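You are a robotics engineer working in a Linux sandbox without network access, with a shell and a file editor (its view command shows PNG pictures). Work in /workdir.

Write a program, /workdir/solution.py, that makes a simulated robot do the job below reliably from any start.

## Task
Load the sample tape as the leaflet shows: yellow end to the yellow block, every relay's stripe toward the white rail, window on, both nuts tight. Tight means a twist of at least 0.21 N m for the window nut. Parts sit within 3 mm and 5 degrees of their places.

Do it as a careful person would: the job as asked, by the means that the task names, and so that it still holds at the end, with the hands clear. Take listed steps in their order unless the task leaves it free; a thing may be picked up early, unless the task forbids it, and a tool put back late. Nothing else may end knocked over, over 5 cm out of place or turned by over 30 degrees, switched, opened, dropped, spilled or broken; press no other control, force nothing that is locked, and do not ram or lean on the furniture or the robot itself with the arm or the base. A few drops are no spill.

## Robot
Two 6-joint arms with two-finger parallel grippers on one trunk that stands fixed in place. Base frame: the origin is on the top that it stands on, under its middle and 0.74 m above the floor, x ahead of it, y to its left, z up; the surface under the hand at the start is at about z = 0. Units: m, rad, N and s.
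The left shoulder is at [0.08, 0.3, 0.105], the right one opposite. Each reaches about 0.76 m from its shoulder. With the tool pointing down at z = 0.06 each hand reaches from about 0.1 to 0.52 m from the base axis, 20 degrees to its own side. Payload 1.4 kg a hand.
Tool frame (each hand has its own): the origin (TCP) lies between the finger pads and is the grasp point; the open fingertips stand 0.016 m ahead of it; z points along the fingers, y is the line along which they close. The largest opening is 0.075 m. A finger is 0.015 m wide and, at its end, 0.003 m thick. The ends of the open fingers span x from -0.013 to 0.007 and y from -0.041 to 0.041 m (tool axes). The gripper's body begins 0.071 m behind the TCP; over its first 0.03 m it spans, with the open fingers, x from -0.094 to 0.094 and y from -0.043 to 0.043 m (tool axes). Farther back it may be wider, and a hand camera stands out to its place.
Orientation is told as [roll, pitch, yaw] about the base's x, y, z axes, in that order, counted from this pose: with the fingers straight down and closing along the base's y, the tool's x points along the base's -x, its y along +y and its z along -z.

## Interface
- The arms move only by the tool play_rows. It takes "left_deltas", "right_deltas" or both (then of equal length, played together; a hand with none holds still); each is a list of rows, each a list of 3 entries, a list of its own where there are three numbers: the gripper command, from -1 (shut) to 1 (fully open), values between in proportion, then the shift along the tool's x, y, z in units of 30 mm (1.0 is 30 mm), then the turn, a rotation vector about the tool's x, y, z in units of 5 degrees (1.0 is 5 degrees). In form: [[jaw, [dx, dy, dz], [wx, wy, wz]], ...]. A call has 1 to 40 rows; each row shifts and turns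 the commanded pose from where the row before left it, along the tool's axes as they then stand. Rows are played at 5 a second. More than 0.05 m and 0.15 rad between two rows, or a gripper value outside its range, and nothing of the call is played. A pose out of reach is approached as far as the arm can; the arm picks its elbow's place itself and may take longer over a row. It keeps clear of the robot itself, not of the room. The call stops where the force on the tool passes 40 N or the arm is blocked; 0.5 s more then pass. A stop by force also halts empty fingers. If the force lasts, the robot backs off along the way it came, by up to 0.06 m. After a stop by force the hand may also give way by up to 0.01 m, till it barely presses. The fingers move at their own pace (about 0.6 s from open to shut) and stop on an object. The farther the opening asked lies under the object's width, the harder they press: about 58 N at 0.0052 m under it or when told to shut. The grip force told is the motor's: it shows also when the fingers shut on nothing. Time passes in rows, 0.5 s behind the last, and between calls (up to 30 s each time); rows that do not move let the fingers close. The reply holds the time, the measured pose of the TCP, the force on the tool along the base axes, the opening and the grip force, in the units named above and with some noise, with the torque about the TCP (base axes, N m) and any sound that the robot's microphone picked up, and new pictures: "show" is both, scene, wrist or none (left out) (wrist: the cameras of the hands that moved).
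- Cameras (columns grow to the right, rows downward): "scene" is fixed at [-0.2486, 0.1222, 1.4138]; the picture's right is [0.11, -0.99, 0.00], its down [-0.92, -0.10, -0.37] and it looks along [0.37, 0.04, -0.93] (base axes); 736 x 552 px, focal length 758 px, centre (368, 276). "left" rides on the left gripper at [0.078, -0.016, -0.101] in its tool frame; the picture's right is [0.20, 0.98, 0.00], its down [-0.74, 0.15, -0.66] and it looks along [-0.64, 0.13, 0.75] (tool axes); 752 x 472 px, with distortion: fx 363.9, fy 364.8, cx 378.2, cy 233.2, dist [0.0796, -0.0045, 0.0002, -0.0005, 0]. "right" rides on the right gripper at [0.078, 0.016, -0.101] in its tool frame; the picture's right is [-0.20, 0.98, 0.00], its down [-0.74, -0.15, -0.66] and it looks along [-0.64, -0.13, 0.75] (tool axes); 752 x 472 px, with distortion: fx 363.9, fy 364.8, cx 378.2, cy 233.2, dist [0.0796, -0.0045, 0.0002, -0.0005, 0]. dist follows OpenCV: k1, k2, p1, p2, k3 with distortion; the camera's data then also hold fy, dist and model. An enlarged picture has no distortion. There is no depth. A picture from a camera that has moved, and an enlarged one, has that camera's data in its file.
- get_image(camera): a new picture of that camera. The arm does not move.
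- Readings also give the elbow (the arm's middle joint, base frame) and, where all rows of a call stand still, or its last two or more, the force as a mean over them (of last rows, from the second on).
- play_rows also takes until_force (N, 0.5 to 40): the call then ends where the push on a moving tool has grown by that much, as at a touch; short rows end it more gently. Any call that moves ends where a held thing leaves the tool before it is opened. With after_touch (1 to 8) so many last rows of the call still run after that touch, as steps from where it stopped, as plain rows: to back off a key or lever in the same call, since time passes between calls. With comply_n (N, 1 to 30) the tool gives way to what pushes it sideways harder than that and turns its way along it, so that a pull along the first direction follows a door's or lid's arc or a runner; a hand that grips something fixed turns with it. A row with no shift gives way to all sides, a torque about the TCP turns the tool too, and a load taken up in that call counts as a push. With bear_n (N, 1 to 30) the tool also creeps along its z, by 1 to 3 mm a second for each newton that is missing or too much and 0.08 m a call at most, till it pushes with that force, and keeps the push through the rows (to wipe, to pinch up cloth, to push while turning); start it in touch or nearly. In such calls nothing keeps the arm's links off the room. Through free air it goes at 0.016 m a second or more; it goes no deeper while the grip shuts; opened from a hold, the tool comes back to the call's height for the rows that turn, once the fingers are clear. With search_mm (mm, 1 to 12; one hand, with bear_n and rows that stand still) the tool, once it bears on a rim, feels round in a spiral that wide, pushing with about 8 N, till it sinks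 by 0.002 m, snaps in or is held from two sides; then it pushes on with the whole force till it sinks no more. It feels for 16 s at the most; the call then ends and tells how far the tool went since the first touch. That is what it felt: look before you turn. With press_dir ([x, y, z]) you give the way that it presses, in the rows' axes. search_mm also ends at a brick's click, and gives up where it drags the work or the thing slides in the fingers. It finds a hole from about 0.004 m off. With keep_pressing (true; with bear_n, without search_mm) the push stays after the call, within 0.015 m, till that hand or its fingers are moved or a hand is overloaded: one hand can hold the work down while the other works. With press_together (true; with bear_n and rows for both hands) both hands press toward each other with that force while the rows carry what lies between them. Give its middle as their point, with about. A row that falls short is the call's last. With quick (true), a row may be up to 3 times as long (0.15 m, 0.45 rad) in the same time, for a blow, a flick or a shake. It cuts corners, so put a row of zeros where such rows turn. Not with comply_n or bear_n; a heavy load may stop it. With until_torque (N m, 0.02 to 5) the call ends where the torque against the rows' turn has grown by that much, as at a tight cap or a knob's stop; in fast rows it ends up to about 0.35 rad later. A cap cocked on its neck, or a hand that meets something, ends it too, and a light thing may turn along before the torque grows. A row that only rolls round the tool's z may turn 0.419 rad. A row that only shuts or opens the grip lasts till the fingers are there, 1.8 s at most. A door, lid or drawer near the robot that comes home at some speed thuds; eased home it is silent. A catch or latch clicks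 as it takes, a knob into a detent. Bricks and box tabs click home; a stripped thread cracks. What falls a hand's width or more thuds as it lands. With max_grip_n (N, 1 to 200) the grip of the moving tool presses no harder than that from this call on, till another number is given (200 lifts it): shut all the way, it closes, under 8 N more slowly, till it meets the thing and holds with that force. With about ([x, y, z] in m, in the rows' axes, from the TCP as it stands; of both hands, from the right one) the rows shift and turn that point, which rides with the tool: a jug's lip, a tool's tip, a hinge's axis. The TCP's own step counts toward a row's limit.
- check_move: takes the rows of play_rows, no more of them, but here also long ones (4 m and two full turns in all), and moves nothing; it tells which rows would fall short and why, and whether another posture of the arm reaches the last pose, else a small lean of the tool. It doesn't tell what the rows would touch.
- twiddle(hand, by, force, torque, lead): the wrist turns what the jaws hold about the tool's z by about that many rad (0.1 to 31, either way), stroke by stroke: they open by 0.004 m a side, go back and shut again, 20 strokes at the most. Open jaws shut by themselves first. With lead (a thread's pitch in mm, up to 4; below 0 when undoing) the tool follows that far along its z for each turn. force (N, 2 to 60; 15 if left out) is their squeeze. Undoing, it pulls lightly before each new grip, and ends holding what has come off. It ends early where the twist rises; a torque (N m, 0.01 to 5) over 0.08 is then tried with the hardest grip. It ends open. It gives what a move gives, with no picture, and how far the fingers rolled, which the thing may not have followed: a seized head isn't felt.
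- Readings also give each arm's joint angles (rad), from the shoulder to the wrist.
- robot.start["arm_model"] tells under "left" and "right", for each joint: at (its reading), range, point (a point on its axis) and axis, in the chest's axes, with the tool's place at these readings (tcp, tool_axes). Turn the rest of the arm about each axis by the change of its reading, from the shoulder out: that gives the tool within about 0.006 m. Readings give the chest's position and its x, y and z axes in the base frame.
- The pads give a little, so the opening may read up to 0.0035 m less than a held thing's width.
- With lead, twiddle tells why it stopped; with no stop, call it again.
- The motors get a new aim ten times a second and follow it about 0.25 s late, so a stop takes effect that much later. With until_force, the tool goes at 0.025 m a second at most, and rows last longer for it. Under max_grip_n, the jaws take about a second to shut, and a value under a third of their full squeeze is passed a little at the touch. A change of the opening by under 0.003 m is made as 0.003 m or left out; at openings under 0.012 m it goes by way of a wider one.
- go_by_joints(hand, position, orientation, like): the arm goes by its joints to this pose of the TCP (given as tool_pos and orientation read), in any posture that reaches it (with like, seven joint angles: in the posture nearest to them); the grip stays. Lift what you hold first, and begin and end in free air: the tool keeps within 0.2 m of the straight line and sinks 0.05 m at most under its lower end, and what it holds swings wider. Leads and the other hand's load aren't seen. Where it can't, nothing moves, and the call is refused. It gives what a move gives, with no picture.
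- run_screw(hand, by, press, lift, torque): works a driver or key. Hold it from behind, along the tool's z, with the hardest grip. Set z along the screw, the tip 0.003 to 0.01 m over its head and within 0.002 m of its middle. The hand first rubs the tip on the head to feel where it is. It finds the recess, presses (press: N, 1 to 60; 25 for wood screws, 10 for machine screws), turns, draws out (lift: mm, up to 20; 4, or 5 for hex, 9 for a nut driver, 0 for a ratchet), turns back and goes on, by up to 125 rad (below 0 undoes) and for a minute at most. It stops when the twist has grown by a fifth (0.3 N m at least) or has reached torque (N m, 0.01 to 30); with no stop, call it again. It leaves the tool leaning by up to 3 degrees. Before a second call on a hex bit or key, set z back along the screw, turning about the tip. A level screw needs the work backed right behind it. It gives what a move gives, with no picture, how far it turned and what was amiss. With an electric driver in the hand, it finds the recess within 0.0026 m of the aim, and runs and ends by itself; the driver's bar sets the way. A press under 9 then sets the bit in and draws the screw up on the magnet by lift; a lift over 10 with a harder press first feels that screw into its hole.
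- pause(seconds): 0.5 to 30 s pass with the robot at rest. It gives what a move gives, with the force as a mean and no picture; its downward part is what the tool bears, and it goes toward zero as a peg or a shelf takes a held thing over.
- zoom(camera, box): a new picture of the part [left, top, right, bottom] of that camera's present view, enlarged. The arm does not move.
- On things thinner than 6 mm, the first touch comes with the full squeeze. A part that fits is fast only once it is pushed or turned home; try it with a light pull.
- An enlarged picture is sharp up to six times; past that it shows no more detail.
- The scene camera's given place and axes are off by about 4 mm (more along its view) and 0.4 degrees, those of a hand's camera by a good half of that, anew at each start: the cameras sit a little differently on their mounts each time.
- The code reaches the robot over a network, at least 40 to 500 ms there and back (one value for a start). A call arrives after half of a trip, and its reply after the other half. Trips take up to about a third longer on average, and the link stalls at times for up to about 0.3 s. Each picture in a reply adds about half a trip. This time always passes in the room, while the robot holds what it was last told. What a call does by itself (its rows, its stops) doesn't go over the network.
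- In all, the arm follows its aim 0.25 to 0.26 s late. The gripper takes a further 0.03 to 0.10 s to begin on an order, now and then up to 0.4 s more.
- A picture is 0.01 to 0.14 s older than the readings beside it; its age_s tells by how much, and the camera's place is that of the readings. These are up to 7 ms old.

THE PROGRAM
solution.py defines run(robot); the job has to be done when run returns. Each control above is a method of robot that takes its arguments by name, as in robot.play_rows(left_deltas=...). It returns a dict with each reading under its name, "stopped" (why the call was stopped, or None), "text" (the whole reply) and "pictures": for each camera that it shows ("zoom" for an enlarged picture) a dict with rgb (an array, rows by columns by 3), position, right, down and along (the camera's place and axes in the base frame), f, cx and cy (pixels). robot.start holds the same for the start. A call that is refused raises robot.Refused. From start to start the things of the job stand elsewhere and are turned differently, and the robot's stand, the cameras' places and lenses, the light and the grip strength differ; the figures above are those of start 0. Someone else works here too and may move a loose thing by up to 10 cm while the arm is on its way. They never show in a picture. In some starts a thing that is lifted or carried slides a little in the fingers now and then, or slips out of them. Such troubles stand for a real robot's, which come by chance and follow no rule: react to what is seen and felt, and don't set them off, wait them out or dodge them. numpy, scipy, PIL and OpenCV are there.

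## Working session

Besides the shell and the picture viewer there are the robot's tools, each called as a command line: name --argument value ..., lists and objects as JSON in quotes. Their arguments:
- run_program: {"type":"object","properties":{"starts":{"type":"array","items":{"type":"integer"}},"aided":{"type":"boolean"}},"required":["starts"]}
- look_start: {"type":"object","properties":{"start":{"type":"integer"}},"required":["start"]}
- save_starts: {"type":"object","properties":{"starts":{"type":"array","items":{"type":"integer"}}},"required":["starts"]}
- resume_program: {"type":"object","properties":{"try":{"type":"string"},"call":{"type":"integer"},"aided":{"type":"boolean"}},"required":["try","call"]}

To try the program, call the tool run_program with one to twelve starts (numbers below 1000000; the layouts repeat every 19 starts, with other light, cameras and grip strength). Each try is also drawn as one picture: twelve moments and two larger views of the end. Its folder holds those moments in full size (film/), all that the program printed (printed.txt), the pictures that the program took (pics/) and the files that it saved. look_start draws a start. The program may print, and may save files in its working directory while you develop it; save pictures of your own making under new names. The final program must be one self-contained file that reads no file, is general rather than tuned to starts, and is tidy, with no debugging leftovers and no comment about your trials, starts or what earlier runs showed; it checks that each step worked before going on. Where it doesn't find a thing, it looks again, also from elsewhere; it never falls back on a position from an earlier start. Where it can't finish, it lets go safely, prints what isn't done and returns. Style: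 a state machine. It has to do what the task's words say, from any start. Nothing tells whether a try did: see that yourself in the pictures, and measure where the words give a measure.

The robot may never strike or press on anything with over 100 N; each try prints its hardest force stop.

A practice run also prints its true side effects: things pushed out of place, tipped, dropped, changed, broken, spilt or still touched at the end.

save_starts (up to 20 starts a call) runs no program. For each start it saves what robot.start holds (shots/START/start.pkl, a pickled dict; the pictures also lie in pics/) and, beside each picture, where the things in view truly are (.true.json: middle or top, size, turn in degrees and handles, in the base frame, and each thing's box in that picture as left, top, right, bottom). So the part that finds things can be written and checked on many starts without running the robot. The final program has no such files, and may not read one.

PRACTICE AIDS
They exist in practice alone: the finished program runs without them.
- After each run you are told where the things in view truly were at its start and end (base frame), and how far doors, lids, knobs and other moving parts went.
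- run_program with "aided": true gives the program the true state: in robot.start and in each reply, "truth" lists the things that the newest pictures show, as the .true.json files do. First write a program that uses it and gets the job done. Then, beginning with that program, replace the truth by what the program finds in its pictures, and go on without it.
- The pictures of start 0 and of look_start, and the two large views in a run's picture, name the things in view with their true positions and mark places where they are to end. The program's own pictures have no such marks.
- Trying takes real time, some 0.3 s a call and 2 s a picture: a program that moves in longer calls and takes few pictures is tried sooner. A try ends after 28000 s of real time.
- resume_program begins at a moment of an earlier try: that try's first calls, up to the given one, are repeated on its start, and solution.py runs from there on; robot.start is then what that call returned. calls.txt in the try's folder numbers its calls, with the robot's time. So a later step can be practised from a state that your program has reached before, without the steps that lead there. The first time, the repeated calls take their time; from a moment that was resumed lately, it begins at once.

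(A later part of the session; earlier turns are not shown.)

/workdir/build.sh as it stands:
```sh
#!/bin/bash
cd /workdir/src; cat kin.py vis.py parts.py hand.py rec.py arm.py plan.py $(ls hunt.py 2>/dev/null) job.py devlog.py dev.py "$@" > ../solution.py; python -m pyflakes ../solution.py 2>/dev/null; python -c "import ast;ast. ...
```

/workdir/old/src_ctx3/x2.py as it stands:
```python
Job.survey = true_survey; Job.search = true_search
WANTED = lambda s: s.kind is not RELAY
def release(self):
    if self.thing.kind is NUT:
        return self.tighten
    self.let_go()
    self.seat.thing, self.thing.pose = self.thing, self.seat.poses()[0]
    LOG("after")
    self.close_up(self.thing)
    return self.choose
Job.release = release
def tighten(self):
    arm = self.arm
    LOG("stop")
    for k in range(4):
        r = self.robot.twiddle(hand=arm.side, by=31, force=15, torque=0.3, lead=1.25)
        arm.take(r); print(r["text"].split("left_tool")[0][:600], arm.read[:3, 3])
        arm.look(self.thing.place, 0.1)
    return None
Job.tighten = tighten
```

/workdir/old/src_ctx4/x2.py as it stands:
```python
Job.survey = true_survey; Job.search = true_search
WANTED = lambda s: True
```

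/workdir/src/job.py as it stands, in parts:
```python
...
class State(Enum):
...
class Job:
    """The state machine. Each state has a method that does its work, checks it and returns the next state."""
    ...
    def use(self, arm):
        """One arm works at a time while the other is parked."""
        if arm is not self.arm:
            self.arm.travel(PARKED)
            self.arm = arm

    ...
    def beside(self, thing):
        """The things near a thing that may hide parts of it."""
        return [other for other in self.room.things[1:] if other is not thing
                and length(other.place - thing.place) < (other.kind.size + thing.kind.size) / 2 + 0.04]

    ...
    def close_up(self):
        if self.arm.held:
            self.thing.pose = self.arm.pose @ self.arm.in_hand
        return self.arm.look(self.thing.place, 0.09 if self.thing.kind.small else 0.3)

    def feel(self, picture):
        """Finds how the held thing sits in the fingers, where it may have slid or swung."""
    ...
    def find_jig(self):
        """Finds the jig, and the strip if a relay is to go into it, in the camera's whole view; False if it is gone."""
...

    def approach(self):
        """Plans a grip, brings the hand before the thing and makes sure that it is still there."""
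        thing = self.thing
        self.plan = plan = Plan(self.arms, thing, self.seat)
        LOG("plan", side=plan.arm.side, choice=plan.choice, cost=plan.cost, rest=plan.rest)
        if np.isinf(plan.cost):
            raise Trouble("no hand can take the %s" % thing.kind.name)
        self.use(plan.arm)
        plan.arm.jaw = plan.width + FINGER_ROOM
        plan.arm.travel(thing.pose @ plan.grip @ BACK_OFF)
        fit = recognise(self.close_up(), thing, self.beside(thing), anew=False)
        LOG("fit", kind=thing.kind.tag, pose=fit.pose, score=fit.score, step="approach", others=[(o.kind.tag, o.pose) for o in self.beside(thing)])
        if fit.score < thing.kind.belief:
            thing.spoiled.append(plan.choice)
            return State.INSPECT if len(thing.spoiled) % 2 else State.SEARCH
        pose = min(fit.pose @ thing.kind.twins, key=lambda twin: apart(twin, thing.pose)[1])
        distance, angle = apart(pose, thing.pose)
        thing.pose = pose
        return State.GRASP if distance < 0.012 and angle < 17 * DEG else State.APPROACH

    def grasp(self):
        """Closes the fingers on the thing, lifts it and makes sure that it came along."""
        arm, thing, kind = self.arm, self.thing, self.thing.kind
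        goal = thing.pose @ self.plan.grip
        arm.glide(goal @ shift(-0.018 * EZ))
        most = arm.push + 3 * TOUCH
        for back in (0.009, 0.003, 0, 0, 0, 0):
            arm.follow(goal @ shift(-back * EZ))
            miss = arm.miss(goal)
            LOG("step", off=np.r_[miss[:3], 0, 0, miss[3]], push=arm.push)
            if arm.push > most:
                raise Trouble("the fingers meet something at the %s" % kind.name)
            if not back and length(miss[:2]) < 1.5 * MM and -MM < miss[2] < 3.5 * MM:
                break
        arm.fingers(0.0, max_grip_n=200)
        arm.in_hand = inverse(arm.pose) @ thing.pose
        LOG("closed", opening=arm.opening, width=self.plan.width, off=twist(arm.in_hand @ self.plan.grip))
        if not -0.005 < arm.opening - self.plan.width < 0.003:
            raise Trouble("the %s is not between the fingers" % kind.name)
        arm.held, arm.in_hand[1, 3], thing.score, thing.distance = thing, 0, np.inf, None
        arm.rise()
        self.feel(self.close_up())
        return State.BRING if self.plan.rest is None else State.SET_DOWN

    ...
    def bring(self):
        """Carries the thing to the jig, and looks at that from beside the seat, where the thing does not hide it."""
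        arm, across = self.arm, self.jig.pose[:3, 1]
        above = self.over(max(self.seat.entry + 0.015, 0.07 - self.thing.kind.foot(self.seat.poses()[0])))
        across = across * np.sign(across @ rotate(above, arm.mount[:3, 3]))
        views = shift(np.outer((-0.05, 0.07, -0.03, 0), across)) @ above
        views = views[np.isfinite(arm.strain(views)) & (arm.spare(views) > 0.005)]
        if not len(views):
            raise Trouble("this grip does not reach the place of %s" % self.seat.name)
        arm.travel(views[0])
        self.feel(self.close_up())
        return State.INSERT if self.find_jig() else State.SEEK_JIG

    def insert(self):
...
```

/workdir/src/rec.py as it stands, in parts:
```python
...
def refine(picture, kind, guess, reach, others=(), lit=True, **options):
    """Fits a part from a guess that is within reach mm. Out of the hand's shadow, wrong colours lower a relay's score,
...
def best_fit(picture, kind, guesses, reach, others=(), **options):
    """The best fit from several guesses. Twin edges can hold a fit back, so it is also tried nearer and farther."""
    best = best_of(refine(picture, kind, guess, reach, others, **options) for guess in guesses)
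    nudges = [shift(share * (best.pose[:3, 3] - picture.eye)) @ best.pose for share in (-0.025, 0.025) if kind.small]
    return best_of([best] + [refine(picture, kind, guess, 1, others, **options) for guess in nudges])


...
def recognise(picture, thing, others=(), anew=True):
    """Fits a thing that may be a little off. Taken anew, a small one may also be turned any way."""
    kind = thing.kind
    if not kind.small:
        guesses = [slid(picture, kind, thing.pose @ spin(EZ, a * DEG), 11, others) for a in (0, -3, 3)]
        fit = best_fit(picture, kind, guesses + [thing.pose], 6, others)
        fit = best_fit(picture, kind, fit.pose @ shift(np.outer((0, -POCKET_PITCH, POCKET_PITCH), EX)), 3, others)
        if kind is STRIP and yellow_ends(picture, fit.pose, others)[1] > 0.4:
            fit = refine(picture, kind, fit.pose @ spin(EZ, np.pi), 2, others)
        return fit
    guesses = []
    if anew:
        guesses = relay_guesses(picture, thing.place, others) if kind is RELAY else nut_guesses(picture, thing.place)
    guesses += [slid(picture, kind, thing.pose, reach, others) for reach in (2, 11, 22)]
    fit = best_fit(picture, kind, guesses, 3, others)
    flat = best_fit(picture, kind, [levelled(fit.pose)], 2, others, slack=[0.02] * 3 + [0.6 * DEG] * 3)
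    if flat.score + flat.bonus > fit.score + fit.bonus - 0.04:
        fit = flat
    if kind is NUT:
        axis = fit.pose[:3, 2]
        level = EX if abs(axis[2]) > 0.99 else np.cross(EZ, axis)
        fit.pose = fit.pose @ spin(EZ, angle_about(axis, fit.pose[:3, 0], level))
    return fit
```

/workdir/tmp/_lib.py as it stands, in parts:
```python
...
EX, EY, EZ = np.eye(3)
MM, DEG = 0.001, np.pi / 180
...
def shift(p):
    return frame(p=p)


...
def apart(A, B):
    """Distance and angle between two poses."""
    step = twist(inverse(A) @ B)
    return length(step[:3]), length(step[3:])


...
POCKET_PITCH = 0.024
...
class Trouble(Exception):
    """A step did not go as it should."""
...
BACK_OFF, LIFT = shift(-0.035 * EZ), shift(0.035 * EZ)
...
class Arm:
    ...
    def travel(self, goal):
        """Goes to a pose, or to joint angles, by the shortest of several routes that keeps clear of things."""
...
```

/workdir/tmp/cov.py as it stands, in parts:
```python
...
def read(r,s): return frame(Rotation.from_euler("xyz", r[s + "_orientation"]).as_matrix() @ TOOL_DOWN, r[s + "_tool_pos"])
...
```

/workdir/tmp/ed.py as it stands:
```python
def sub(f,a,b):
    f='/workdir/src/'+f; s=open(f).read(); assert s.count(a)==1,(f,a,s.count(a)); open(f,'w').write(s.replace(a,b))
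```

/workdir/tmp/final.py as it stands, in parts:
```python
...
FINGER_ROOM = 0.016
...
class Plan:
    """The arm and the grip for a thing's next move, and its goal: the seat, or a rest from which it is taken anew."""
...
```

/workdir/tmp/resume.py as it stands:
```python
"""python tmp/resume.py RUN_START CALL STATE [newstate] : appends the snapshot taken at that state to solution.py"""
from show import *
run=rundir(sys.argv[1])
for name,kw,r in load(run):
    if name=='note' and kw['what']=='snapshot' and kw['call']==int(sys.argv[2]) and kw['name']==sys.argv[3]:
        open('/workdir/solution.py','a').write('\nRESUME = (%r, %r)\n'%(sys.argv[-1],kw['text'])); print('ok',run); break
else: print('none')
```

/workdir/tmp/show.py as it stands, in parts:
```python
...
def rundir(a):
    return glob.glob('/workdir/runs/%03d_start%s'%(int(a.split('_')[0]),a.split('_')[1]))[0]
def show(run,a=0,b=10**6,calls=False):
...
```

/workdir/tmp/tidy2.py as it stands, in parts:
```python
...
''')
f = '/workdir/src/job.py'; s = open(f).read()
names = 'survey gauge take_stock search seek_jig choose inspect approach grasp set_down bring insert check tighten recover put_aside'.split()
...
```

```bash
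cd /workdir/tmp; cat > fix1.py <<'EOF'
from ed import sub
sub('rec.py','''        fit = best_fit(picture, kind, fit.pose @ shift(np.outer((0, -POCKET_PITCH, POCKET_PITCH), EX)), 3, others)
''','''        # One pocket looks like the next, so the fit that explains the most edges is taken, not the neatest.
        guesses = fit.pose @ shift(np.outer((0, -POCKET_PITCH, POCKET_PITCH), EX))
        fits = [refine(picture, kind, guess, 3, others) for guess in guesses]
        fit = max(fits, key=lambda fit: fit.count * (fit.score - 0.4))
''')
s=open('/workdir/src/job.py').read()
a=s.index('    def approach(self):'); b=s.index('    def grasp(self):')
sub('job.py',s[a:b],'''    def approach(self):
        """Plans a grip, brings the hand before the thing and makes sure that it is still there."""
        thing = self.thing
        for _ in range(3):
            self.plan = plan = Plan(self.arms, thing, self.seat)
            LOG("plan", side=plan.arm.side, choice=plan.choice, cost=plan.cost, rest=plan.rest)
            if np.isinf(plan.cost):
                raise Trouble("no hand can take the %s" % thing.kind.name)
            self.use(plan.arm)
            plan.arm.jaw = plan.width + FINGER_ROOM
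            plan.arm.travel(thing.pose @ plan.grip @ BACK_OFF)
            fit = recognise(self.close_up(), thing, self.beside(thing), anew=False)
            LOG("fit", kind=thing.kind.tag, pose=fit.pose, score=fit.score, step="approach", others=[(o.kind.tag, o.pose) for o in self.beside(thing)])
            if fit.score < thing.kind.belief:
                thing.spoiled.append(plan.choice)
                return State.INSPECT if len(thing.spoiled) % 2 else State.SEARCH
            pose = min(fit.pose @ thing.kind.twins, key=lambda twin: apart(twin, thing.pose)[1])
            distance, angle = apart(pose, thing.pose)
            thing.pose = pose
            if distance < 0.012 and angle < 17 * DEG:
                return State.GRASP
        raise Trouble("the pictures do not agree on where the %s is" % thing.kind.name)

''')
sub('job.py','''        arm.travel(views[0])
        self.feel(self.close_up())
        return State.INSERT if self.find_jig() else State.SEEK_JIG
''','''        for view in views[:3]:
            arm.travel(view)
            self.feel(self.close_up())
            if self.find_jig():
                return State.INSERT
        return State.SEEK_JIG
''')
EOF
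python fix1.py; cat > ends.py <<'EOF'
"""python ends.py RUN_START... : the last pictures the program took (a.png)"""
import cv2,glob,sys,numpy as np
rows=[]
for a in sys.argv[1:]:
    d=glob.glob('/workdir/runs/%03d_start%s'%(int(a.split('_')[0]),a.split('_')[1]))[0]
    fs=sorted(glob.glob(d+'/pics/*.png'),key=lambda f:int(f.split('/')[-1].split('_')[0]))
    film=cv2.imread(d+'/film.png'); big=cv2.resize(film[600:1000,40:600],(440,314))
    ims=[big]+[cv2.resize(cv2.imread(f),(500,314),interpolation=cv2.INTER_AREA) for f in fs[-2:]]
    cv2.putText(ims[0],a,(5,20),0,.7,(0,0,255),2); rows.append(np.hstack(ims))
cv2.imwrite('/workdir/tmp/a.png',np.vstack(rows))
EOF
python ends.py 27_102 27_103 27_105
```

```text
(no output)
```

View /workdir/tmp/a.png

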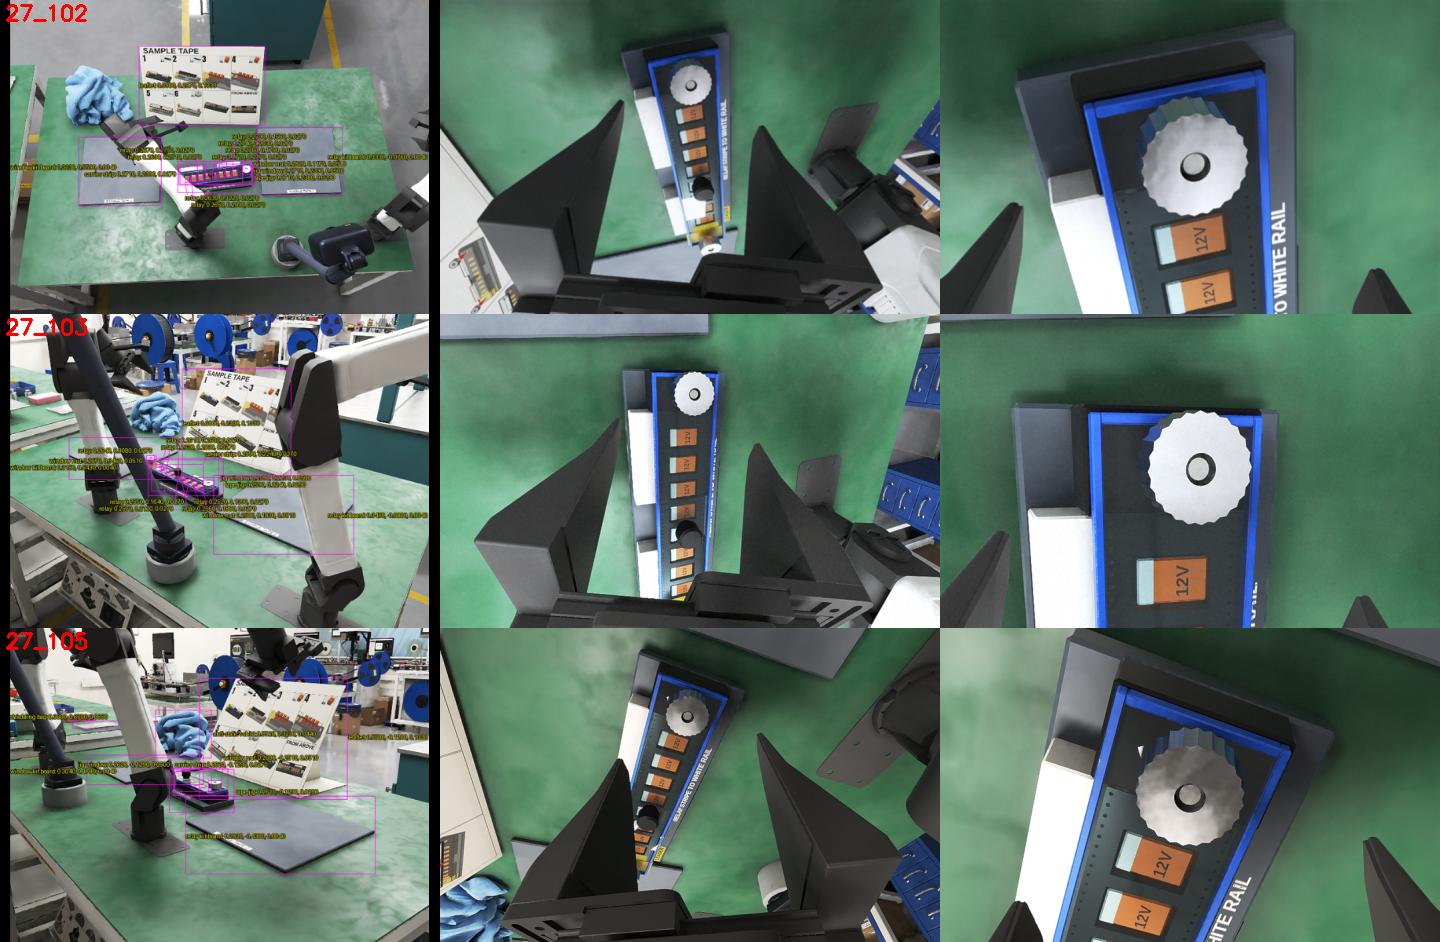

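```bash
cd /workdir/tmp; cat > ends.py <<'EOF'
"""python ends.py RUN_START... : the program's pictures after each nut's tightening (a.png)"""
import cv2,glob,sys,numpy as np
rows=[]
for a in sys.argv[1:]:
    d=glob.glob('/workdir/runs/%03d_start%s'%(int(a.split('_')[0]),a.split('_')[1]))[0]
    fs=sorted(glob.glob(d+'/pics/*_zoom.png'),key=lambda f:int(f.split('/')[-1].split('_')[0]))
    calls=[l.split()[-1] for l in open(d+'/calls.txt') if l.strip()]
    z=0; streak=0; marks=[]
    for c in calls:
        if c=='zoom':
            if streak>=22: marks.append(z)
            z+=1; streak=0
        else: streak+=1
    pick=[k for m in marks[-2:] for k in (m,m+1)]
    ims=[cv2.resize(cv2.imread(fs[min(k,len(fs)-1)]),(376,236),interpolation=cv2.INTER_AREA) for k in pick]
    while len(ims)<4: ims.append(np.zeros((236,376,3),np.uint8))
    cv2.putText(ims[0],a,(5,20),0,.7,(0,0,255),2); rows.append(np.hstack(ims))
cv2.imwrite('/workdir/tmp/a.png',np.vstack(rows))
EOF
python ends.py 27_105 27_102; cd ..; ./build.sh x2.py
```

```text
(no output)
```

View /workdir/tmp/a.png

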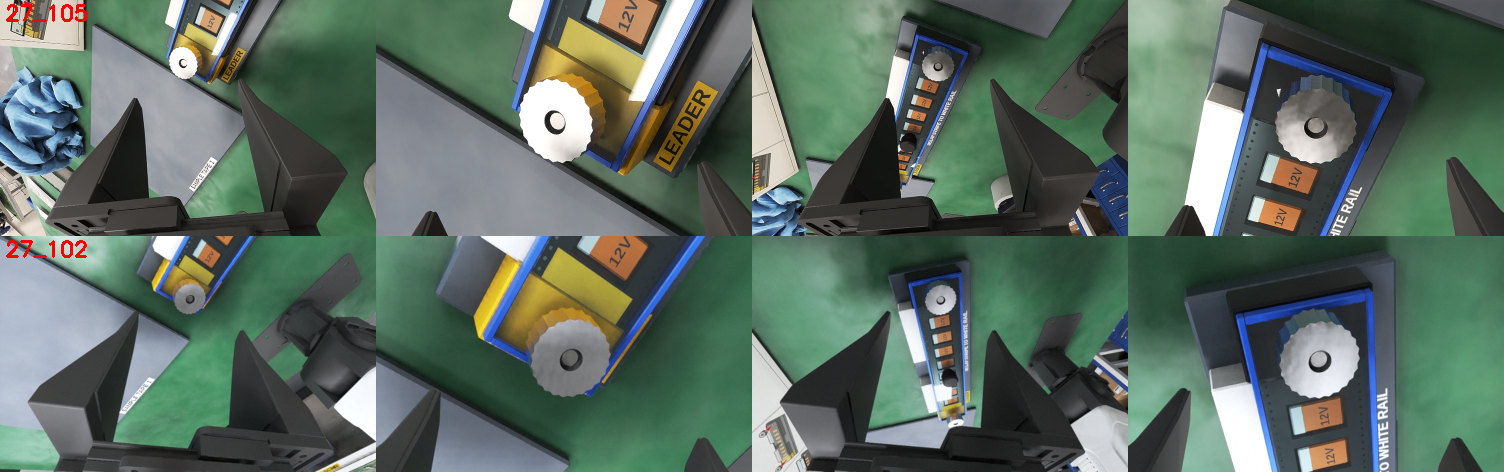

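run_program --starts '[101,106,107,108,109,110]' --aided false

```text
start 101: the program ran to its end; ended at 1272 s after 766 calls; force stops 0; side effects: none; picture: runs/029_start101/film.png
truly, at the start (base frame, m): tape jig middle [0.296, 0.093, 0.029], turned -89.0 degrees; carrier strip middle [0.33, 0.499, 0.019], turned -53.0 degrees; relay middle [0.381, 0.154, 0.009], turned -24.0 degrees; relay middle [0.453, -0.247, 0.017], turned -3.0 degrees; relay middle [0.501, -0.272, 0.009], turned -60.0 degrees; relay middle [0.271, -0.328, 0.017], turned -7.0 degrees; relay middle [0.222, 0.112, 0.009], turned 9.0 degrees; relay middle [0.342, -0.263, 0.017], turned -169.0 degrees; relay middle [0.264, -0.413, 0.009], turned -5.0 degrees; jig window middle [0.2, 0.41, 0.019], turned -88.0 degrees; window nut middle [0.441, -0.344, 0.017], turned 40.0 degrees; relay kit board middle [0.333, -0.23, 0.004], turned -91.0 degrees; window kit board middle [0.335, 0.414, 0.004], turned -86.0 degrees; leaflet middle [0.615, 0.078, 0.133], turned -90.0 degrees; anti-static t-shirt middle [0.602, 0.523, 0.044], its own corners (two of the hem, then the upper outer ends) [[0.508, 0.514, 0.004], [0.613, 0.542, 0.002], [0.521, 0.393, 0.012], [0.532, 0.582, 0.001]], the middle of its top edge [0.712, 0.49, 0.005], 12% lying open
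truly, at the end (base frame, m): tape jig middle [0.295, 0.093, 0.029], turned -89.0 degrees; carrier strip middle [0.295, 0.093, 0.027], turned -89.0 degrees; relay middle [0.295, 0.152, 0.027], turned -89.0 degrees; relay middle [0.296, 0.08, 0.027], turned -89.0 degrees; relay middle [0.296, 0.057, 0.027], turned -90.0 degrees; relay middle [0.297, 0.032, 0.027], turned -90.0 degrees; relay middle [0.294, 0.176, 0.027], turned -89.0 degrees; relay middle [0.295, 0.128, 0.027], turned -90.0 degrees; relay middle [0.297, 0.009, 0.027], turned -88.0 degrees; jig window middle [0.296, 0.092, 0.05], turned 91.0 degrees; window nut middle [0.297, -0.029, 0.051], turned -119.0 degrees; window nut middle [0.294, 0.215, 0.051], turned -15.0 degrees; window kit board middle [0.335, 0.414, 0.004], turned -86.0 degrees; relay kit board middle [0.333, -0.23, 0.004], turned -91.0 degrees; anti-static t-shirt middle [0.602, 0.523, 0.044], its own corners (two of the hem, then the upper outer ends) [[0.508, 0.514, 0.004], [0.613, 0.542, 0.002], [0.521, 0.393, 0.012], [0.532, 0.582, 0.001]], the middle of its top edge [0.712, 0.49, 0.005], 12% lying open
Trying again after this: right arm: stopped in row 2 (right hand): the held thing left the tool; the commanded pose is now the measured one
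The tape is loaded, the window is on and both nuts are tight.

start 106: the program ran to its end; ended at 1235 s after 832 calls; force stops 0; side effects: none; picture: runs/029_start106/film.png
truly, at the start (base frame, m): tape jig middle [0.298, 0.231, 0.029], turned -86.0 degrees; carrier strip middle [0.202, 0.545, 0.017], turned 166.0 degrees; relay middle [0.196, 0.347, 0.009], turned -27.0 degrees; relay middle [0.176, -0.145, 0.008], turned -8.0 degrees; relay middle [0.27, -0.032, 0.017], turned 19.0 degrees; relay middle [0.265, -0.172, 0.017], turned -8.0 degrees; relay middle [0.151, 0.135, 0.009], turned -94.0 degrees; relay middle [0.34, -0.042, 0.017], turned -98.0 degrees; relay middle [0.337, -0.108, 0.017], turned -170.0 degrees; relay middle [0.385, -0.254, 0.009], turned -32.0 degrees; jig window middle [0.39, 0.587, 0.021], turned 89.0 degrees; window nut middle [0.533, -0.05, 0.009], turned 96.0 degrees; window nut middle [0.534, -0.104, 0.009], turned 24.0 degrees; leaflet middle [0.598, 0.235, 0.133], turned -90.0 degrees; relay kit board middle [0.328, -0.075, 0.004], turned -92.0 degrees; window kit board middle [0.347, 0.555, 0.004], turned -92.0 degrees
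truly, at the end (base frame, m): tape jig middle [0.298, 0.231, 0.029], turned -86.0 degrees; carrier strip middle [0.298, 0.231, 0.027], turned -86.0 degrees; relay middle [0.293, 0.314, 0.027], turned -86.0 degrees; relay middle [0.302, 0.195, 0.027], turned -86.0 degrees; relay middle [0.296, 0.266, 0.027], turned -86.0 degrees; relay middle [0.302, 0.171, 0.027], turned -86.0 degrees; relay middle [0.294, 0.291, 0.027], turned -86.0 degrees; relay middle [0.297, 0.242, 0.027], turned -86.0 degrees; relay middle [0.299, 0.219, 0.027], turned -85.0 degrees; relay middle [0.304, 0.147, 0.027], turned -87.0 degrees; jig window middle [0.299, 0.23, 0.05], turned 94.0 degrees; window nut middle [0.29, 0.352, 0.051], turned -150.0 degrees; window nut middle [0.307, 0.109, 0.051], turned 75.0 degrees; window kit board middle [0.347, 0.555, 0.004], turned -92.0 degrees; leaflet middle [0.598, 0.235, 0.133], turned -90.0 degrees; relay kit board middle [0.328, -0.075, 0.004], turned -92.0 degrees
The tape is loaded, the window is on and both nuts are tight.

start 107: the program ran to its end; ended at 1229 s after 841 calls; force stops 0; side effects: none; picture: runs/029_start107/film.png
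truly, at the start (base frame, m): tape jig middle [0.319, 0.144, 0.029], turned -91.0 degrees; carrier strip middle [0.239, 0.466, 0.019], turned -13.0 degrees; relay middle [0.199, 0.018, 0.009], turned 146.0 degrees; relay middle [0.238, -0.133, 0.017], turned -53.0 degrees; relay middle [0.412, -0.315, 0.017], turned -164.0 degrees; relay middle [0.285, -0.279, 0.017], turned -6.0 degrees; relay middle [0.421, 0.016, 0.009], turned 169.0 degrees; relay middle [0.355, -0.147, 0.017], turned -96.0 degrees; relay middle [0.355, -0.213, 0.017], turned -168.0 degrees; relay middle [0.623, -0.185, 0.009], turned 149.0 degrees; jig window middle [0.434, 0.331, 0.021], turned -85.0 degrees; window nut middle [0.532, -0.169, 0.009], turned -69.0 degrees; window nut middle [0.178, -0.149, 0.009], turned -4.0 degrees; relay kit board middle [0.345, -0.18, 0.004], turned -90.0 degrees; window kit board middle [0.346, 0.448, 0.004], turned -90.0 degrees; leaflet middle [0.598, 0.165, 0.133], turned -87.0 degrees
truly, at the end (base frame, m): tape jig middle [0.319, 0.144, 0.029], turned -91.0 degrees; carrier strip middle [0.319, 0.144, 0.027], turned -91.0 degrees; relay middle [0.321, 0.204, 0.027], turned -91.0 degrees; relay middle [0.32, 0.157, 0.027], turned -91.0 degrees; relay middle [0.318, 0.06, 0.027], turned -91.0 degrees; relay middle [0.318, 0.108, 0.027], turned -90.0 degrees; relay middle [0.321, 0.228, 0.027], turned -90.0 degrees; relay middle [0.32, 0.181, 0.027], turned -91.0 degrees; relay middle [0.318, 0.132, 0.027], turned -91.0 degrees; relay middle [0.318, 0.085, 0.027], turned -91.0 degrees; jig window middle [0.319, 0.145, 0.05], turned -91.0 degrees; window nut middle [0.316, 0.022, 0.051], turned -55.0 degrees; window nut middle [0.321, 0.266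, 0.051], turned -139.0 degrees; window kit board middle [0.346, 0.448, 0.004], turned -90.0 degrees; relay kit board middle [0.345, -0.18, 0.004], turned -90.0 degrees; leaflet middle [0.598, 0.165, 0.133], turned -87.0 degrees
The tape is loaded, the window is on and both nuts are tight.

start 108: the program ran to its end; ended at 1284 s after 870 calls; force stops 0; side effects: none; picture: runs/029_start108/film.png
truly, at the start (base frame, m): tape jig middle [0.253, 0.227, 0.029], turned -79.0 degrees; carrier strip middle [0.206, 0.492, 0.019], turned 174.0 degrees; relay middle [0.385, 0.114, 0.009], turned -62.0 degrees; relay middle [0.465, 0.04, 0.017], turned -22.0 degrees; relay middle [0.537, -0.189, 0.009], turned -94.0 degrees; relay middle [0.285, -0.179, 0.017], turned -6.0 degrees; relay middle [0.099, 0.072, 0.009], turned 83.0 degrees; relay middle [0.355, -0.047, 0.017], turned -96.0 degrees; relay middle [0.355, -0.113, 0.017], turned -168.0 degrees; relay middle [0.528, -0.065, 0.009], turned -26.0 degrees; jig window middle [0.282, 0.564, 0.021], turned -12.0 degrees; window nut middle [0.382, -0.188, 0.017], turned -54.0 degrees; window nut middle [0.256, -0.07, 0.017], turned 115.0 degrees; leaflet middle [0.604, 0.261, 0.133], turned -91.0 degrees; relay kit board middle [0.345, -0.08, 0.004], turned -90.0 degrees; window kit board middle [0.339, 0.552, 0.004], turned -98.0 degrees
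truly, at the end (base frame, m): tape jig middle [0.253, 0.227, 0.029], turned -79.0 degrees; carrier strip middle [0.253, 0.227, 0.027], turned -79.0 degrees; relay middle [0.236, 0.309, 0.027], turned -78.0 degrees; relay middle [0.246, 0.263, 0.027], turned -79.0 degrees; relay middle [0.269, 0.145, 0.027], turned -79.0 degrees; relay middle [0.264, 0.169, 0.027], turned -78.0 degrees; relay middle [0.242, 0.286, 0.027], turned -79.0 degrees; relay middle [0.25, 0.239, 0.027], turned -77.0 degrees; relay middle [0.255, 0.215, 0.027], turned -79.0 degrees; relay middle [0.259, 0.192, 0.027], turned -78.0 degrees; jig window middle [0.253, 0.227, 0.05], turned -79.0 degrees; window nut middle [0.276, 0.107, 0.051], turned -147.0 degrees; window kit board middle [0.339, 0.552, 0.004], turned -98.0 degrees; leaflet middle [0.604, 0.261, 0.133], turned -91.0 degrees; relay kit board middle [0.345, -0.08, 0.004], turned -90.0 degrees
Trying again after this: left arm: out of reach
Trying again after this: relay 6 does not go into its place
Trying again after this: left arm: stopped in row 14 (left hand): the held thing left the tool; the commanded pose is now the measured one
The tape is loaded, the window is on and both nuts are tight.

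start 109: the program ran to its end; ended at 1242 s after 864 calls; force stops 0; side effects: none; picture: runs/029_start109/film.png
truly, at the start (base frame, m): tape jig middle [0.292, 0.14, 0.029], turned -86.0 degrees; carrier strip middle [0.281, 0.497, 0.019], turned 98.0 degrees; relay middle [0.271, -0.046, 0.017], turned 169.0 degrees; relay middle [0.405, -0.34, 0.009], turned -71.0 degrees; relay middle [0.412, -0.173, 0.017], turned -96.0 degrees; relay middle [0.285, -0.279, 0.017], turned -6.0 degrees; relay middle [0.174, 0.052, 0.009], turned 68.0 degrees; relay middle [0.355, -0.147, 0.017], turned -96.0 degrees; relay middle [0.355, -0.213, 0.017], turned -168.0 degrees; relay middle [0.312, -0.422, 0.009], turned -105.0 degrees; jig window middle [0.385, 0.44, 0.021], turned -90.0 degrees; window nut middle [0.549, -0.269, 0.009], turned 11.0 degrees; window nut middle [0.472, -0.159, 0.017], turned -5.0 degrees; relay kit board middle [0.345, -0.18, 0.004], turned -90.0 degrees; window kit board middle [0.345, 0.44, 0.004], turned -90.0 degrees; leaflet middle [0.609, 0.169, 0.133], turned -92.0 degrees
truly, at the end (base frame, m): tape jig middle [0.292, 0.14, 0.029], turned -86.0 degrees; carrier strip middle [0.291, 0.14, 0.027], turned -86.0 degrees; relay middle [0.295, 0.081, 0.027], turned -86.0 degrees; relay middle [0.297, 0.057, 0.027], turned -87.0 degrees; jig window middle [0.292, 0.141, 0.05], turned -87.0 degrees; window nut middle [0.3, 0.018, 0.051], turned 29.0 degrees; window nut middle [0.284, 0.262, 0.051], turned 102.0 degrees; window kit board middle [0.345, 0.44, 0.004], turned -90.0 degrees; relay kit board middle [0.345, -0.18, 0.004], turned -90.0 degrees; anti-static t-shirt middle [0.602, 0.573, 0.044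], its own corners (two of the hem, then the upper outer ends) [[0.508, 0.564, 0.004], [0.613, 0.592, 0.002], [0.521, 0.443, 0.012], [0.532, 0.632, 0.001]], the middle of its top edge [0.712, 0.54, 0.005], 12% lying open; leaflet middle [0.609, 0.169, 0.133], turned -92.0 degrees
truly, parts that move: heat sealer arm turns from 0 (shut) to 22 (open) degrees: -0 at the start, -0 to -0 on the way, -0 at the end
The tape is loaded, the window is on and both nuts are tight.

start 110: the program ran to its end; ended at 1255 s after 760 calls; force stops 0; side effects: none; picture: runs/029_start110/film.png
truly, at the start (base frame, m): tape jig middle [0.273, 0.023, 0.029], turned -88.0 degrees; carrier strip middle [0.239, 0.399, 0.019], turned 146.0 degrees; relay middle [0.378, -0.122, 0.008], turned 81.0 degrees; relay middle [0.416, -0.332, 0.017], turned 112.0 degrees; relay middle [0.492, -0.336, 0.009], turned -53.0 degrees; relay middle [0.285, -0.379, 0.017], turned -6.0 degrees; relay middle [0.38, 0.134, 0.009], turned 87.0 degrees; relay middle [0.355, -0.247, 0.017], turned -96.0 degrees; relay middle [0.355, -0.313, 0.017], turned -168.0 degrees; relay middle [0.146, -0.438, 0.009], turned -85.0 degrees; jig window middle [0.415, 0.424, 0.021], turned 100.0 degrees; window nut middle [0.325, -0.444, 0.009], turned -175.0 degrees; window nut middle [0.223, -0.314, 0.017], turned 17.0 degrees; relay kit board middle [0.345, -0.28, 0.004], turned -90.0 degrees; window kit board middle [0.347, 0.362, 0.004], turned -88.0 degrees; anti-static t-shirt middle [0.602, 0.473, 0.044], its own corners (two of the hem, then the upper outer ends) [[0.508, 0.464, 0.004], [0.613, 0.492, 0.002], [0.521, 0.343, 0.012], [0.532, 0.532, 0.001]], the middle of its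 top edge [0.712, 0.44, 0.005], 12% lying open
truly, at the end (base frame, m): tape jig middle [0.273, 0.023, 0.029], turned -88.0 degrees; carrier strip middle [0.273, 0.024, 0.027], turned -88.0 degrees; relay middle [0.274, -0.036, 0.027], turned -88.0 degrees; relay middle [0.274, -0.013, 0.027], turned -89.0 degrees; relay middle [0.27, 0.108, 0.027], turned -86.0 degrees; relay middle [0.276, -0.061, 0.027], turned -89.0 degrees; jig window middle [0.273, 0.024, 0.05], turned 92.0 degrees; window nut middle [0.276, -0.099, 0.051], turned 51.0 degrees; window kit board middle [0.347, 0.362, 0.004], turned -88.0 degrees; relay kit board middle [0.345, -0.28, 0.004], turned -90.0 degrees; anti-static t-shirt middle [0.602, 0.473, 0.044], its own corners (two of the hem, then the upper outer ends) [[0.508, 0.464, 0.004], [0.613, 0.492, 0.002], [0.521, 0.343, 0.012], [0.532, 0.532, 0.001]], the middle of its top edge [0.712, 0.44, 0.005], 12% lying open
truly, parts that move: heat sealer arm turns from 0 (shut) to 22 (open) degrees: -0 at the start, -0 to -0 on the way, -0 at the end
Trying again after this: left arm: stopped in row 22 (left hand): the held thing left the tool; the commanded pose is now the measured one
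The tape is loaded, the window is on and both nuts are tight.
```

```bash
cd /workdir/tmp; cp ../solution.py ../old/dev_029.py; cat fin.py | head -30; for s in 101 106 107 108 109 110; do python show.py 29_$s | grep -E "pull|trouble|range" | cut -c1-170 | sed "s/^/$s: /"; done; python ends.py 29_108 29_109 29_110
```

```text
"""last hand pictures of runs, and nut twist summary. python fin.py 23_30 23_31 ..."""
from show import *
ims=[]
for a in sys.argv[1:]:
    last=[];pulls=[];tr=[];n=0;chk=[]
    for nm,kw,r in load(rundir(a)):
        if nm=='zoom': last=(last+[r])[-2:]
        if nm=='note' and kw['what']=='pull': pulls.append(round(float(np.convolve([0]+kw['twists'],[.5,.5]).max()),2))
        if nm=='note' and kw['what']=='trouble': tr.append('%d:%s'%(kw['call'],kw['text'][:40]))
        if nm=='note' and kw['what']=='calibrate': cal='rms %.1f worst %.1f n %d'%(kw['rms'],kw['worst'],kw['n'])
    im=(255*(pic(last[0])['rgb']/255.)**.7).astype(np.uint8); cv2.putText(im,a,(5,25),0,.9,(255,0,0),2); ims.append(im)
    print(a,cal,'pulls',pulls,tr)
sheet(ims,'a',3,.68)
101: 256 422s range above=0.00 distance=0.14 was=0.14
101: 269 436s range above=0.00 distance=0.14 was=0.14
101: 427 654s range above=0.00 distance=0.14 was=0.14
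101: 499 757s trouble right arm: stopped in row 2 (right hand): the held thing left the tool; the commanded pose is now the measured one
101: 650 1052s pull twists=[0.31, 0.31, 0.32, 0.34, 0.4, 0.33, 0.5, 0.47]
101: 758 1257s pull twists=[0.21, 0.34, 0.3, 0.42, 0.5]
106: 263 392s range above=0.00 distance=0.14 was=0.14
106: 669 969s pull twists=[0.19, 0.26, 0.33, 0.44, 0.39, 0.49, 0.32, 0.3, 0.33, 0.3, 0.32, 0.44, 0.48]
106: 805 1208s pull twists=[0.13, 0.25, 0.34, 0.44, 0.33, 0.23, 0.38, 0.27, 0.36, 0.25, 0.29, 0.33, 0.4, 0.45]
106: 824 1224s pull twists=[0.16, 0.22, 0.18, 0.26, 0.41, 0.36, 0.39, 0.41, 0.3, 0.27, 0.32, 0.32, 0.42, 0.49]
107: 144 262s range above=0.00 distance=0.15 was=0.14
107: 192 314s range above=0.00 distance=0.14 was=0.14
107: 466 662s range above=0.00 distance=0.14 was=0.14
107: 639 932s pull twists=[0.27, 0.26, 0.37, 0.29, 0.29, 0.24, 0.32, 0.51, 0.37, 0.39, 0.39, 0.37, 0.37, 0.24]
107: 658 948s pull twists=[0.22, 0.36, 0.39, 0.43, 0.38, 0.4, 0.32, 0.3, 0.49, 0.33, 0.38, 0.39, 0.35, 0.39]
107: 666 956s pull twists=[0.14, 0.43, 0.48]
107: 803 1192s pull twists=[0.18, 0.33, 0.33, 0.35, 0.37, 0.25, 0.26, 0.34, 0.34, 0.38, 0.39, 0.42, 0.3, 0.3]
107: 822 1209s pull twists=[0.19, 0.31, 0.35, 0.41, 0.4, 0.36, 0.43, 0.29, 0.28, 0.3, 0.34, 0.4, 0.46, 0.4]
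107: 833 1219s pull twists=[0.25, 0.3, 0.37, 0.31, 0.52, 0.42]
108: 150 275s trouble left arm: out of reach
108: 320 471s trouble relay 6 does not go into its place
108: 322 476s trouble left arm: stopped in row 14 (left hand): the held thing left the tool; the commanded pose is now the measured one
108: 729 1045s pull twists=[0.2, 0.41, 0.36, 0.22, 0.43, 0.45, 0.39, 0.29, 0.34, 0.37, 0.46, 0.43, 0.46, 0.63]
108: 862 1275s pull twists=[0.29, 0.31, 0.4, 0.41, 0.4, 0.42, 0.37, 0.52, 0.37, 0.43, 0.48]
109: 180 314s range above=0.00 distance=0.14 was=0.14
109: 609 910s pull twists=[0.15, 0.4, 0.34, 0.48, 0.41, 0.33, 0.28, 0.28, 0.27, 0.31, 0.4, 0.36, 0.36, 0.31]
109: 628 926s pull twists=[0.24, 0.3, 0.37, 0.41, 0.48, 0.38, 0.37, 0.31, 0.33, 0.25, 0.32, 0.42, 0.36, 0.35]
109: 647 942s pull twists=[0.13, 0.25, 0.37, 0.44, 0.4, 0.39, 0.5, 0.36, 0.17, 0.26, 0.28, 0.31, 0.47, 0.47]
109: 839 1213s pull twists=[0.13, 0.28, 0.25, 0.24, 0.26, 0.27, 0.41, 0.45, 0.4, 0.37, 0.32, 0.29, 0.25, 0.38]
109: 856 1228s pull twists=[0.2, 0.41, 0.43, 0.38, 0.39, 0.29, 0.24, 0.27, 0.28, 0.32, 0.47, 0.46]
110: 621 1014s trouble left arm: stopped in row 22 (left hand): the held thing left the tool; the commanded pose is now the measured one
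110: 640 1038s pull twists=[0.21, 0.49, 0.47]
110: 752 1241s pull twists=[0.12, 0.38, 0.28, 0.29, 0.4, 0.41, 0.43, 0.44, 0.61]
```

View /workdir/tmp/a.png

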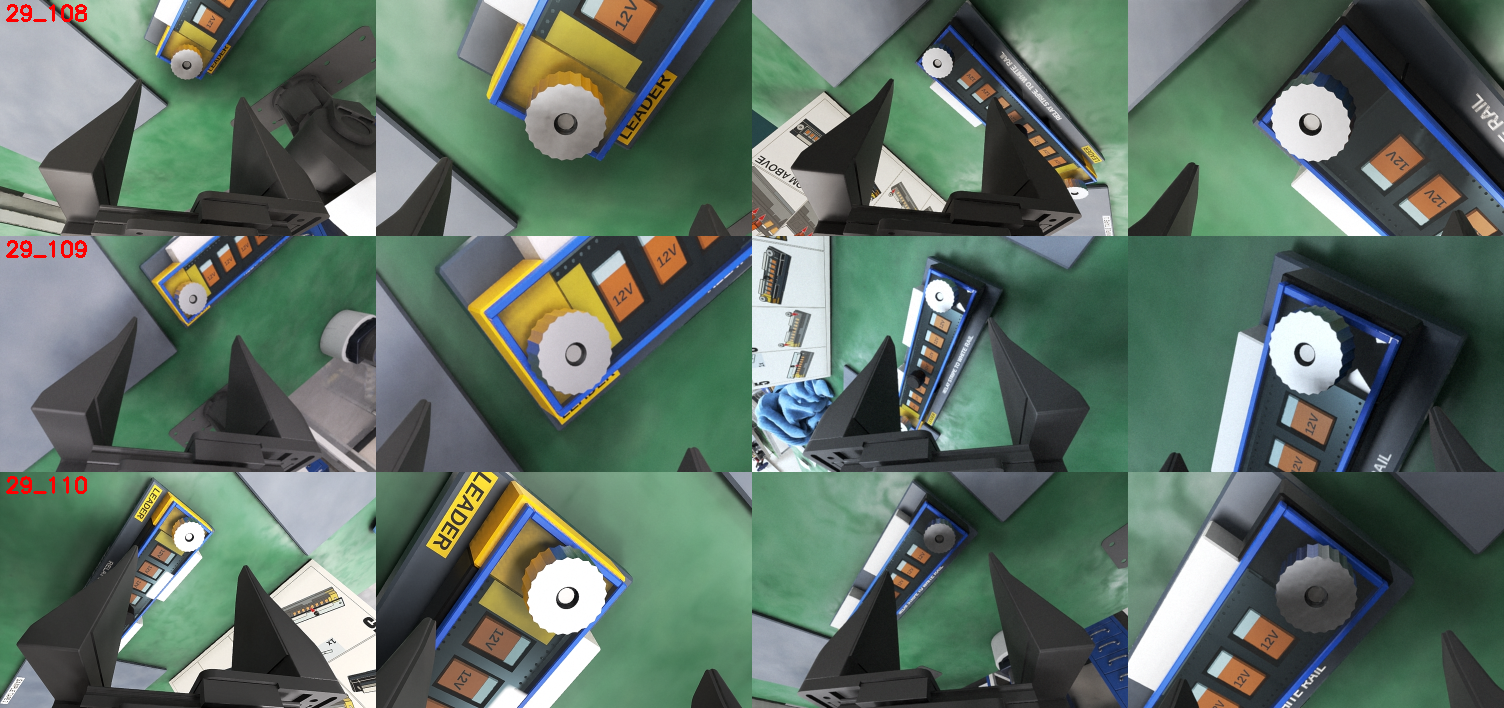

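```bash
cd /workdir/tmp; python show.py 29_108 140 156 | cut -c1-260; echo; python show.py 29_108 300 345 | cut -c1-200
```

```text
141 262s  choose
141 262s  check
143 264s  JIG (244 225 -0 y-79 t0) score=0.77 wide
144 264s  STRIP (244 224 15 y-79 t0) score=0.87 check off[0.3 -0.6 -0.4|-0.3 -0.0 -0.0] right_way=True
144 264s  choose
144 264s  check
146 266s  FILLED_JIG (245 225 -1 y-79 t0) score=0.74 wide
146 266s  STRIP (244 225 15 y-79 t0) score=0.82 pockets off[0.1 -0.3 16.0|-0.0 -0.0 0.0]
147 266s  RELAY (228 308 28 y-78 t0) score=0.88 check off[-0.3 -0.8 2.4|0.1 -0.2 0.9] right_way=True
147 266s  choose
147 266s  inspect
149 270s  RELAY (89 71 11 y83 t0) score=0.82 inspect
149 270s  approach
149 270s plan left choice=(0, 1, 0) cost=0.54 rest=None
150 275s trouble left arm: out of reach
150 275s  recover
152 277s  choose
152 277s  check
155 286s  JIG (246 226 -0 y-79 t0) score=0.75 wide
156 286s  STRIP (246 226 15 y-79 t0) score=0.95 check off[0.3 -0.2 -0.8|0.1 0.2 0.1] right_way=True
156 286s  choose
156 286s  inspect

300 445s  STRIP (245 225 15 y-79 t0) score=0.83 check off[0.5 -0.2 -0.2|-0.2 0.0 -0.0] right_way=True
300 445s  choose
300 445s  check
302 448s  FILLED_JIG (244 224 -0 y-79 t1) score=0.68 wide
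302 448s  STRIP (244 224 16 y-79 t1) score=0.79 pockets off[0.0 0.0 16.0|0.0 0.0 -0.1]
303 448s  RELAY (247 213 28 y-80 t1) score=0.77 check off[-0.3 0.4 2.2|0.3 -0.1 -0.1] right_way=True
303 448s  choose
303 448s  inspect
305 452s  RELAY (515 -67 7 y-26 t1) score=0.83 inspect
305 452s  approach
305 452s plan left choice=(0, 0, 22) cost=1.21 rest=None
307 458s  RELAY (518 -66 7 y-26 t0) score=0.83 approach
307 458s  grasp
309 460s step off[3.8 -2.7 -7.1|0.0 0.0 -0.2] push=-0.10
310 461s step off[1.2 -1.5 -1.4|0.0 0.0 -0.2] push=0.00
311 462s step off[-1.9 1.2 -1.1|0.0 0.0 -0.2] push=-1.20
312 463s step off[0.7 -1.3 9.5|0.0 0.0 0.1] push=0.20
313 464s step off[-1.5 1.0 -4.2|0.0 0.0 0.1] push=-1.80
314 465s step off[2.3 -2.8 9.4|0.0 0.0 -0.0] push=-1.10
315 466s closed opening=23.2 width=24.0 off[-6.4 -0.8 -6.4|0.2 -0.9 -0.2]
317 467s  RELAY (520 -67 45 y-26 t1) score=0.92 held off[-6.8 0.2 -5.3|0.1 -0.5 0.1]
317 467s  bring
319 471s  RELAY (300 197 79 y-79 t1) score=0.90 held off[-7.2 0.3 -4.8|0.1 -0.2 -0.1]
320 471s  FILLED_JIG (243 226 0 y-79 t0) score=0.75 wide
320 471s  STRIP (244 226 16 y-79 t0) score=0.81 pockets off[0.1 0.2 16.0|0.0 0.0 -0.1]
320 471s  insert
320 471s trouble relay 6 does not go into its place
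320 471s  recover
320 471s  put_aside
321 472s  set_down
   #322 play_rows stopped in row 14 (left hand): the held thing left the tool; the commanded pose is now the measured one left joints allow a turn about the tool's z of: [2.269, -1.92] | stopped in ro
322 476s trouble left arm: stopped in row 14 (left hand): the held thing left the tool; the commanded pose is now the measured one
322 476s  recover
324 478s  search
332 490s found relay things=[(np.float64(1.05), [0.144, -0.018, 0.013], 0), (np.float64(0.79), [0.141, 0.003, 0.013], 0), (np.float64(0.16), [0.258, -0.18, 0.013], 0), (np.float64(0.09), [0.237, 0.084
332 490s  inspect
334 505s  RELAY (146 -13 8 y175 t91) score=0.79 inspect
334 505s  choose
334 505s  check
337 512s  JIG (245 225 0 y-80 t0) score=0.73 wide
338 512s  STRIP (245 225 16 y-80 t1) score=0.79 check off[-0.2 0.1 -0.6|0.2 -0.7 -0.1] right_way=True
338 512s  choose
338 512s  inspect
340 515s  RELAY (147 -12 10 y-167 t90) score=0.79 inspect
340 515s  approach
340 515s plan right choice=(1, 0, 20) cost=3.13 rest(130 120 9 y120 t15)
343 524s  RELAY (145 -13 8 y-77 t90) score=0.86 approach
343 524s  grasp
345 526s step off[-4.7 1.4 -7.6|0.0 0.0 0.0] push=0.60
```

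```bash
cd /workdir; python tmp/show.py 29_101 78 175 2>/dev/null | grep -E "  (bring|insert|set_down)$" ; cat > src/x8.py <<'EOF'

_run = Job.run
def _give_up(self, state):
    self.seat.patience = 0
    _run(self, state)
Job.run = _give_up
EOF
cat src/x8.py > src/x9.py; cat >> src/x9.py <<'EOF'
def _no_room(self):
    raise Trouble("no room")
Job.put_aside = _no_room
EOF
```

```text
89 214s  bring
92 218s  insert
126 258s  bring
129 263s  insert
162 304s  bring
165 307s  insert
```

```bash
cd /workdir; ./build.sh x8.py; cd tmp; python resume.py 29_101 92 insert
```

```text
ok /workdir/runs/029_start101
```

resume_program --try "029_start101" --call 92 --aided false

```text
start 101: the program ran to its end; ended at 239 s after 13 calls; force stops 0; side effects: none; picture: runs/030_start101/film.png
truly, at the start (base frame, m): tape jig middle [0.296, 0.093, 0.029], turned -89.0 degrees; carrier strip middle [0.33, 0.499, 0.019], turned -53.0 degrees; relay middle [0.381, 0.154, 0.009], turned -24.0 degrees; relay middle [0.453, -0.247, 0.017], turned -3.0 degrees; relay middle [0.501, -0.272, 0.009], turned -60.0 degrees; relay middle [0.271, -0.328, 0.017], turned -7.0 degrees; relay middle [0.222, 0.112, 0.009], turned 9.0 degrees; relay middle [0.342, -0.263, 0.017], turned -169.0 degrees; relay middle [0.264, -0.413, 0.009], turned -5.0 degrees; jig window middle [0.2, 0.41, 0.019], turned -88.0 degrees; window nut middle [0.441, -0.344, 0.017], turned 40.0 degrees; relay kit board middle [0.333, -0.23, 0.004], turned -91.0 degrees; window kit board middle [0.335, 0.414, 0.004], turned -86.0 degrees; leaflet middle [0.615, 0.078, 0.133], turned -90.0 degrees; anti-static t-shirt middle [0.602, 0.523, 0.044], its own corners (two of the hem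, then the upper outer ends) [[0.508, 0.514, 0.004], [0.613, 0.542, 0.002], [0.521, 0.393, 0.012], [0.532, 0.582, 0.001]], the middle of its top edge [0.712, 0.49, 0.005], 12% lying open
truly, at the end (base frame, m): tape jig middle [0.296, 0.093, 0.029], turned -89.0 degrees; carrier strip middle [0.131, 0.079, 0.011], turned -30.0 degrees; relay middle [0.381, 0.154, 0.009], turned -24.0 degrees; relay middle [0.271, -0.328, 0.017], turned -7.0 degrees; relay middle [0.222, 0.112, 0.009], turned 9.0 degrees; relay middle [0.344, -0.197, 0.017], turned -97.0 degrees; relay middle [0.342, -0.263, 0.017], turned -169.0 degrees; relay middle [0.264, -0.413, 0.009], turned -5.0 degrees; jig window middle [0.2, 0.41, 0.019], turned -88.0 degrees; window nut middle [0.441, -0.344, 0.017], turned 40.0 degrees; window nut middle [0.176, -0.207, 0.009], turned -101.0 degrees; window kit board middle [0.335, 0.414, 0.004], turned -86.0 degrees; relay kit board middle [0.333, -0.23, 0.004], turned -91.0 degrees; anti-static t-shirt middle [0.602, 0.523, 0.044], its own corners (two of the hem, then the upper outer ends) [[0.508, 0.514, 0.004], [0.613, 0.542, 0.002], [0.521, 0.393, 0.012], [0.532, 0.582, 0.001]], the middle of its top edge [0.712, 0.49, 0.005], 12% lying open
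Not done: the strip, relay 1, relay 2, relay 3, relay 4, relay 5, relay 6, relay 7, relay 8, the window, the nut at the yellow block, the nut at the black block.
```

```bash
cd /workdir; ./build.sh x9.py; cd tmp; python resume.py 29_101 126 bring
```

```text
ok /workdir/runs/029_start101
```

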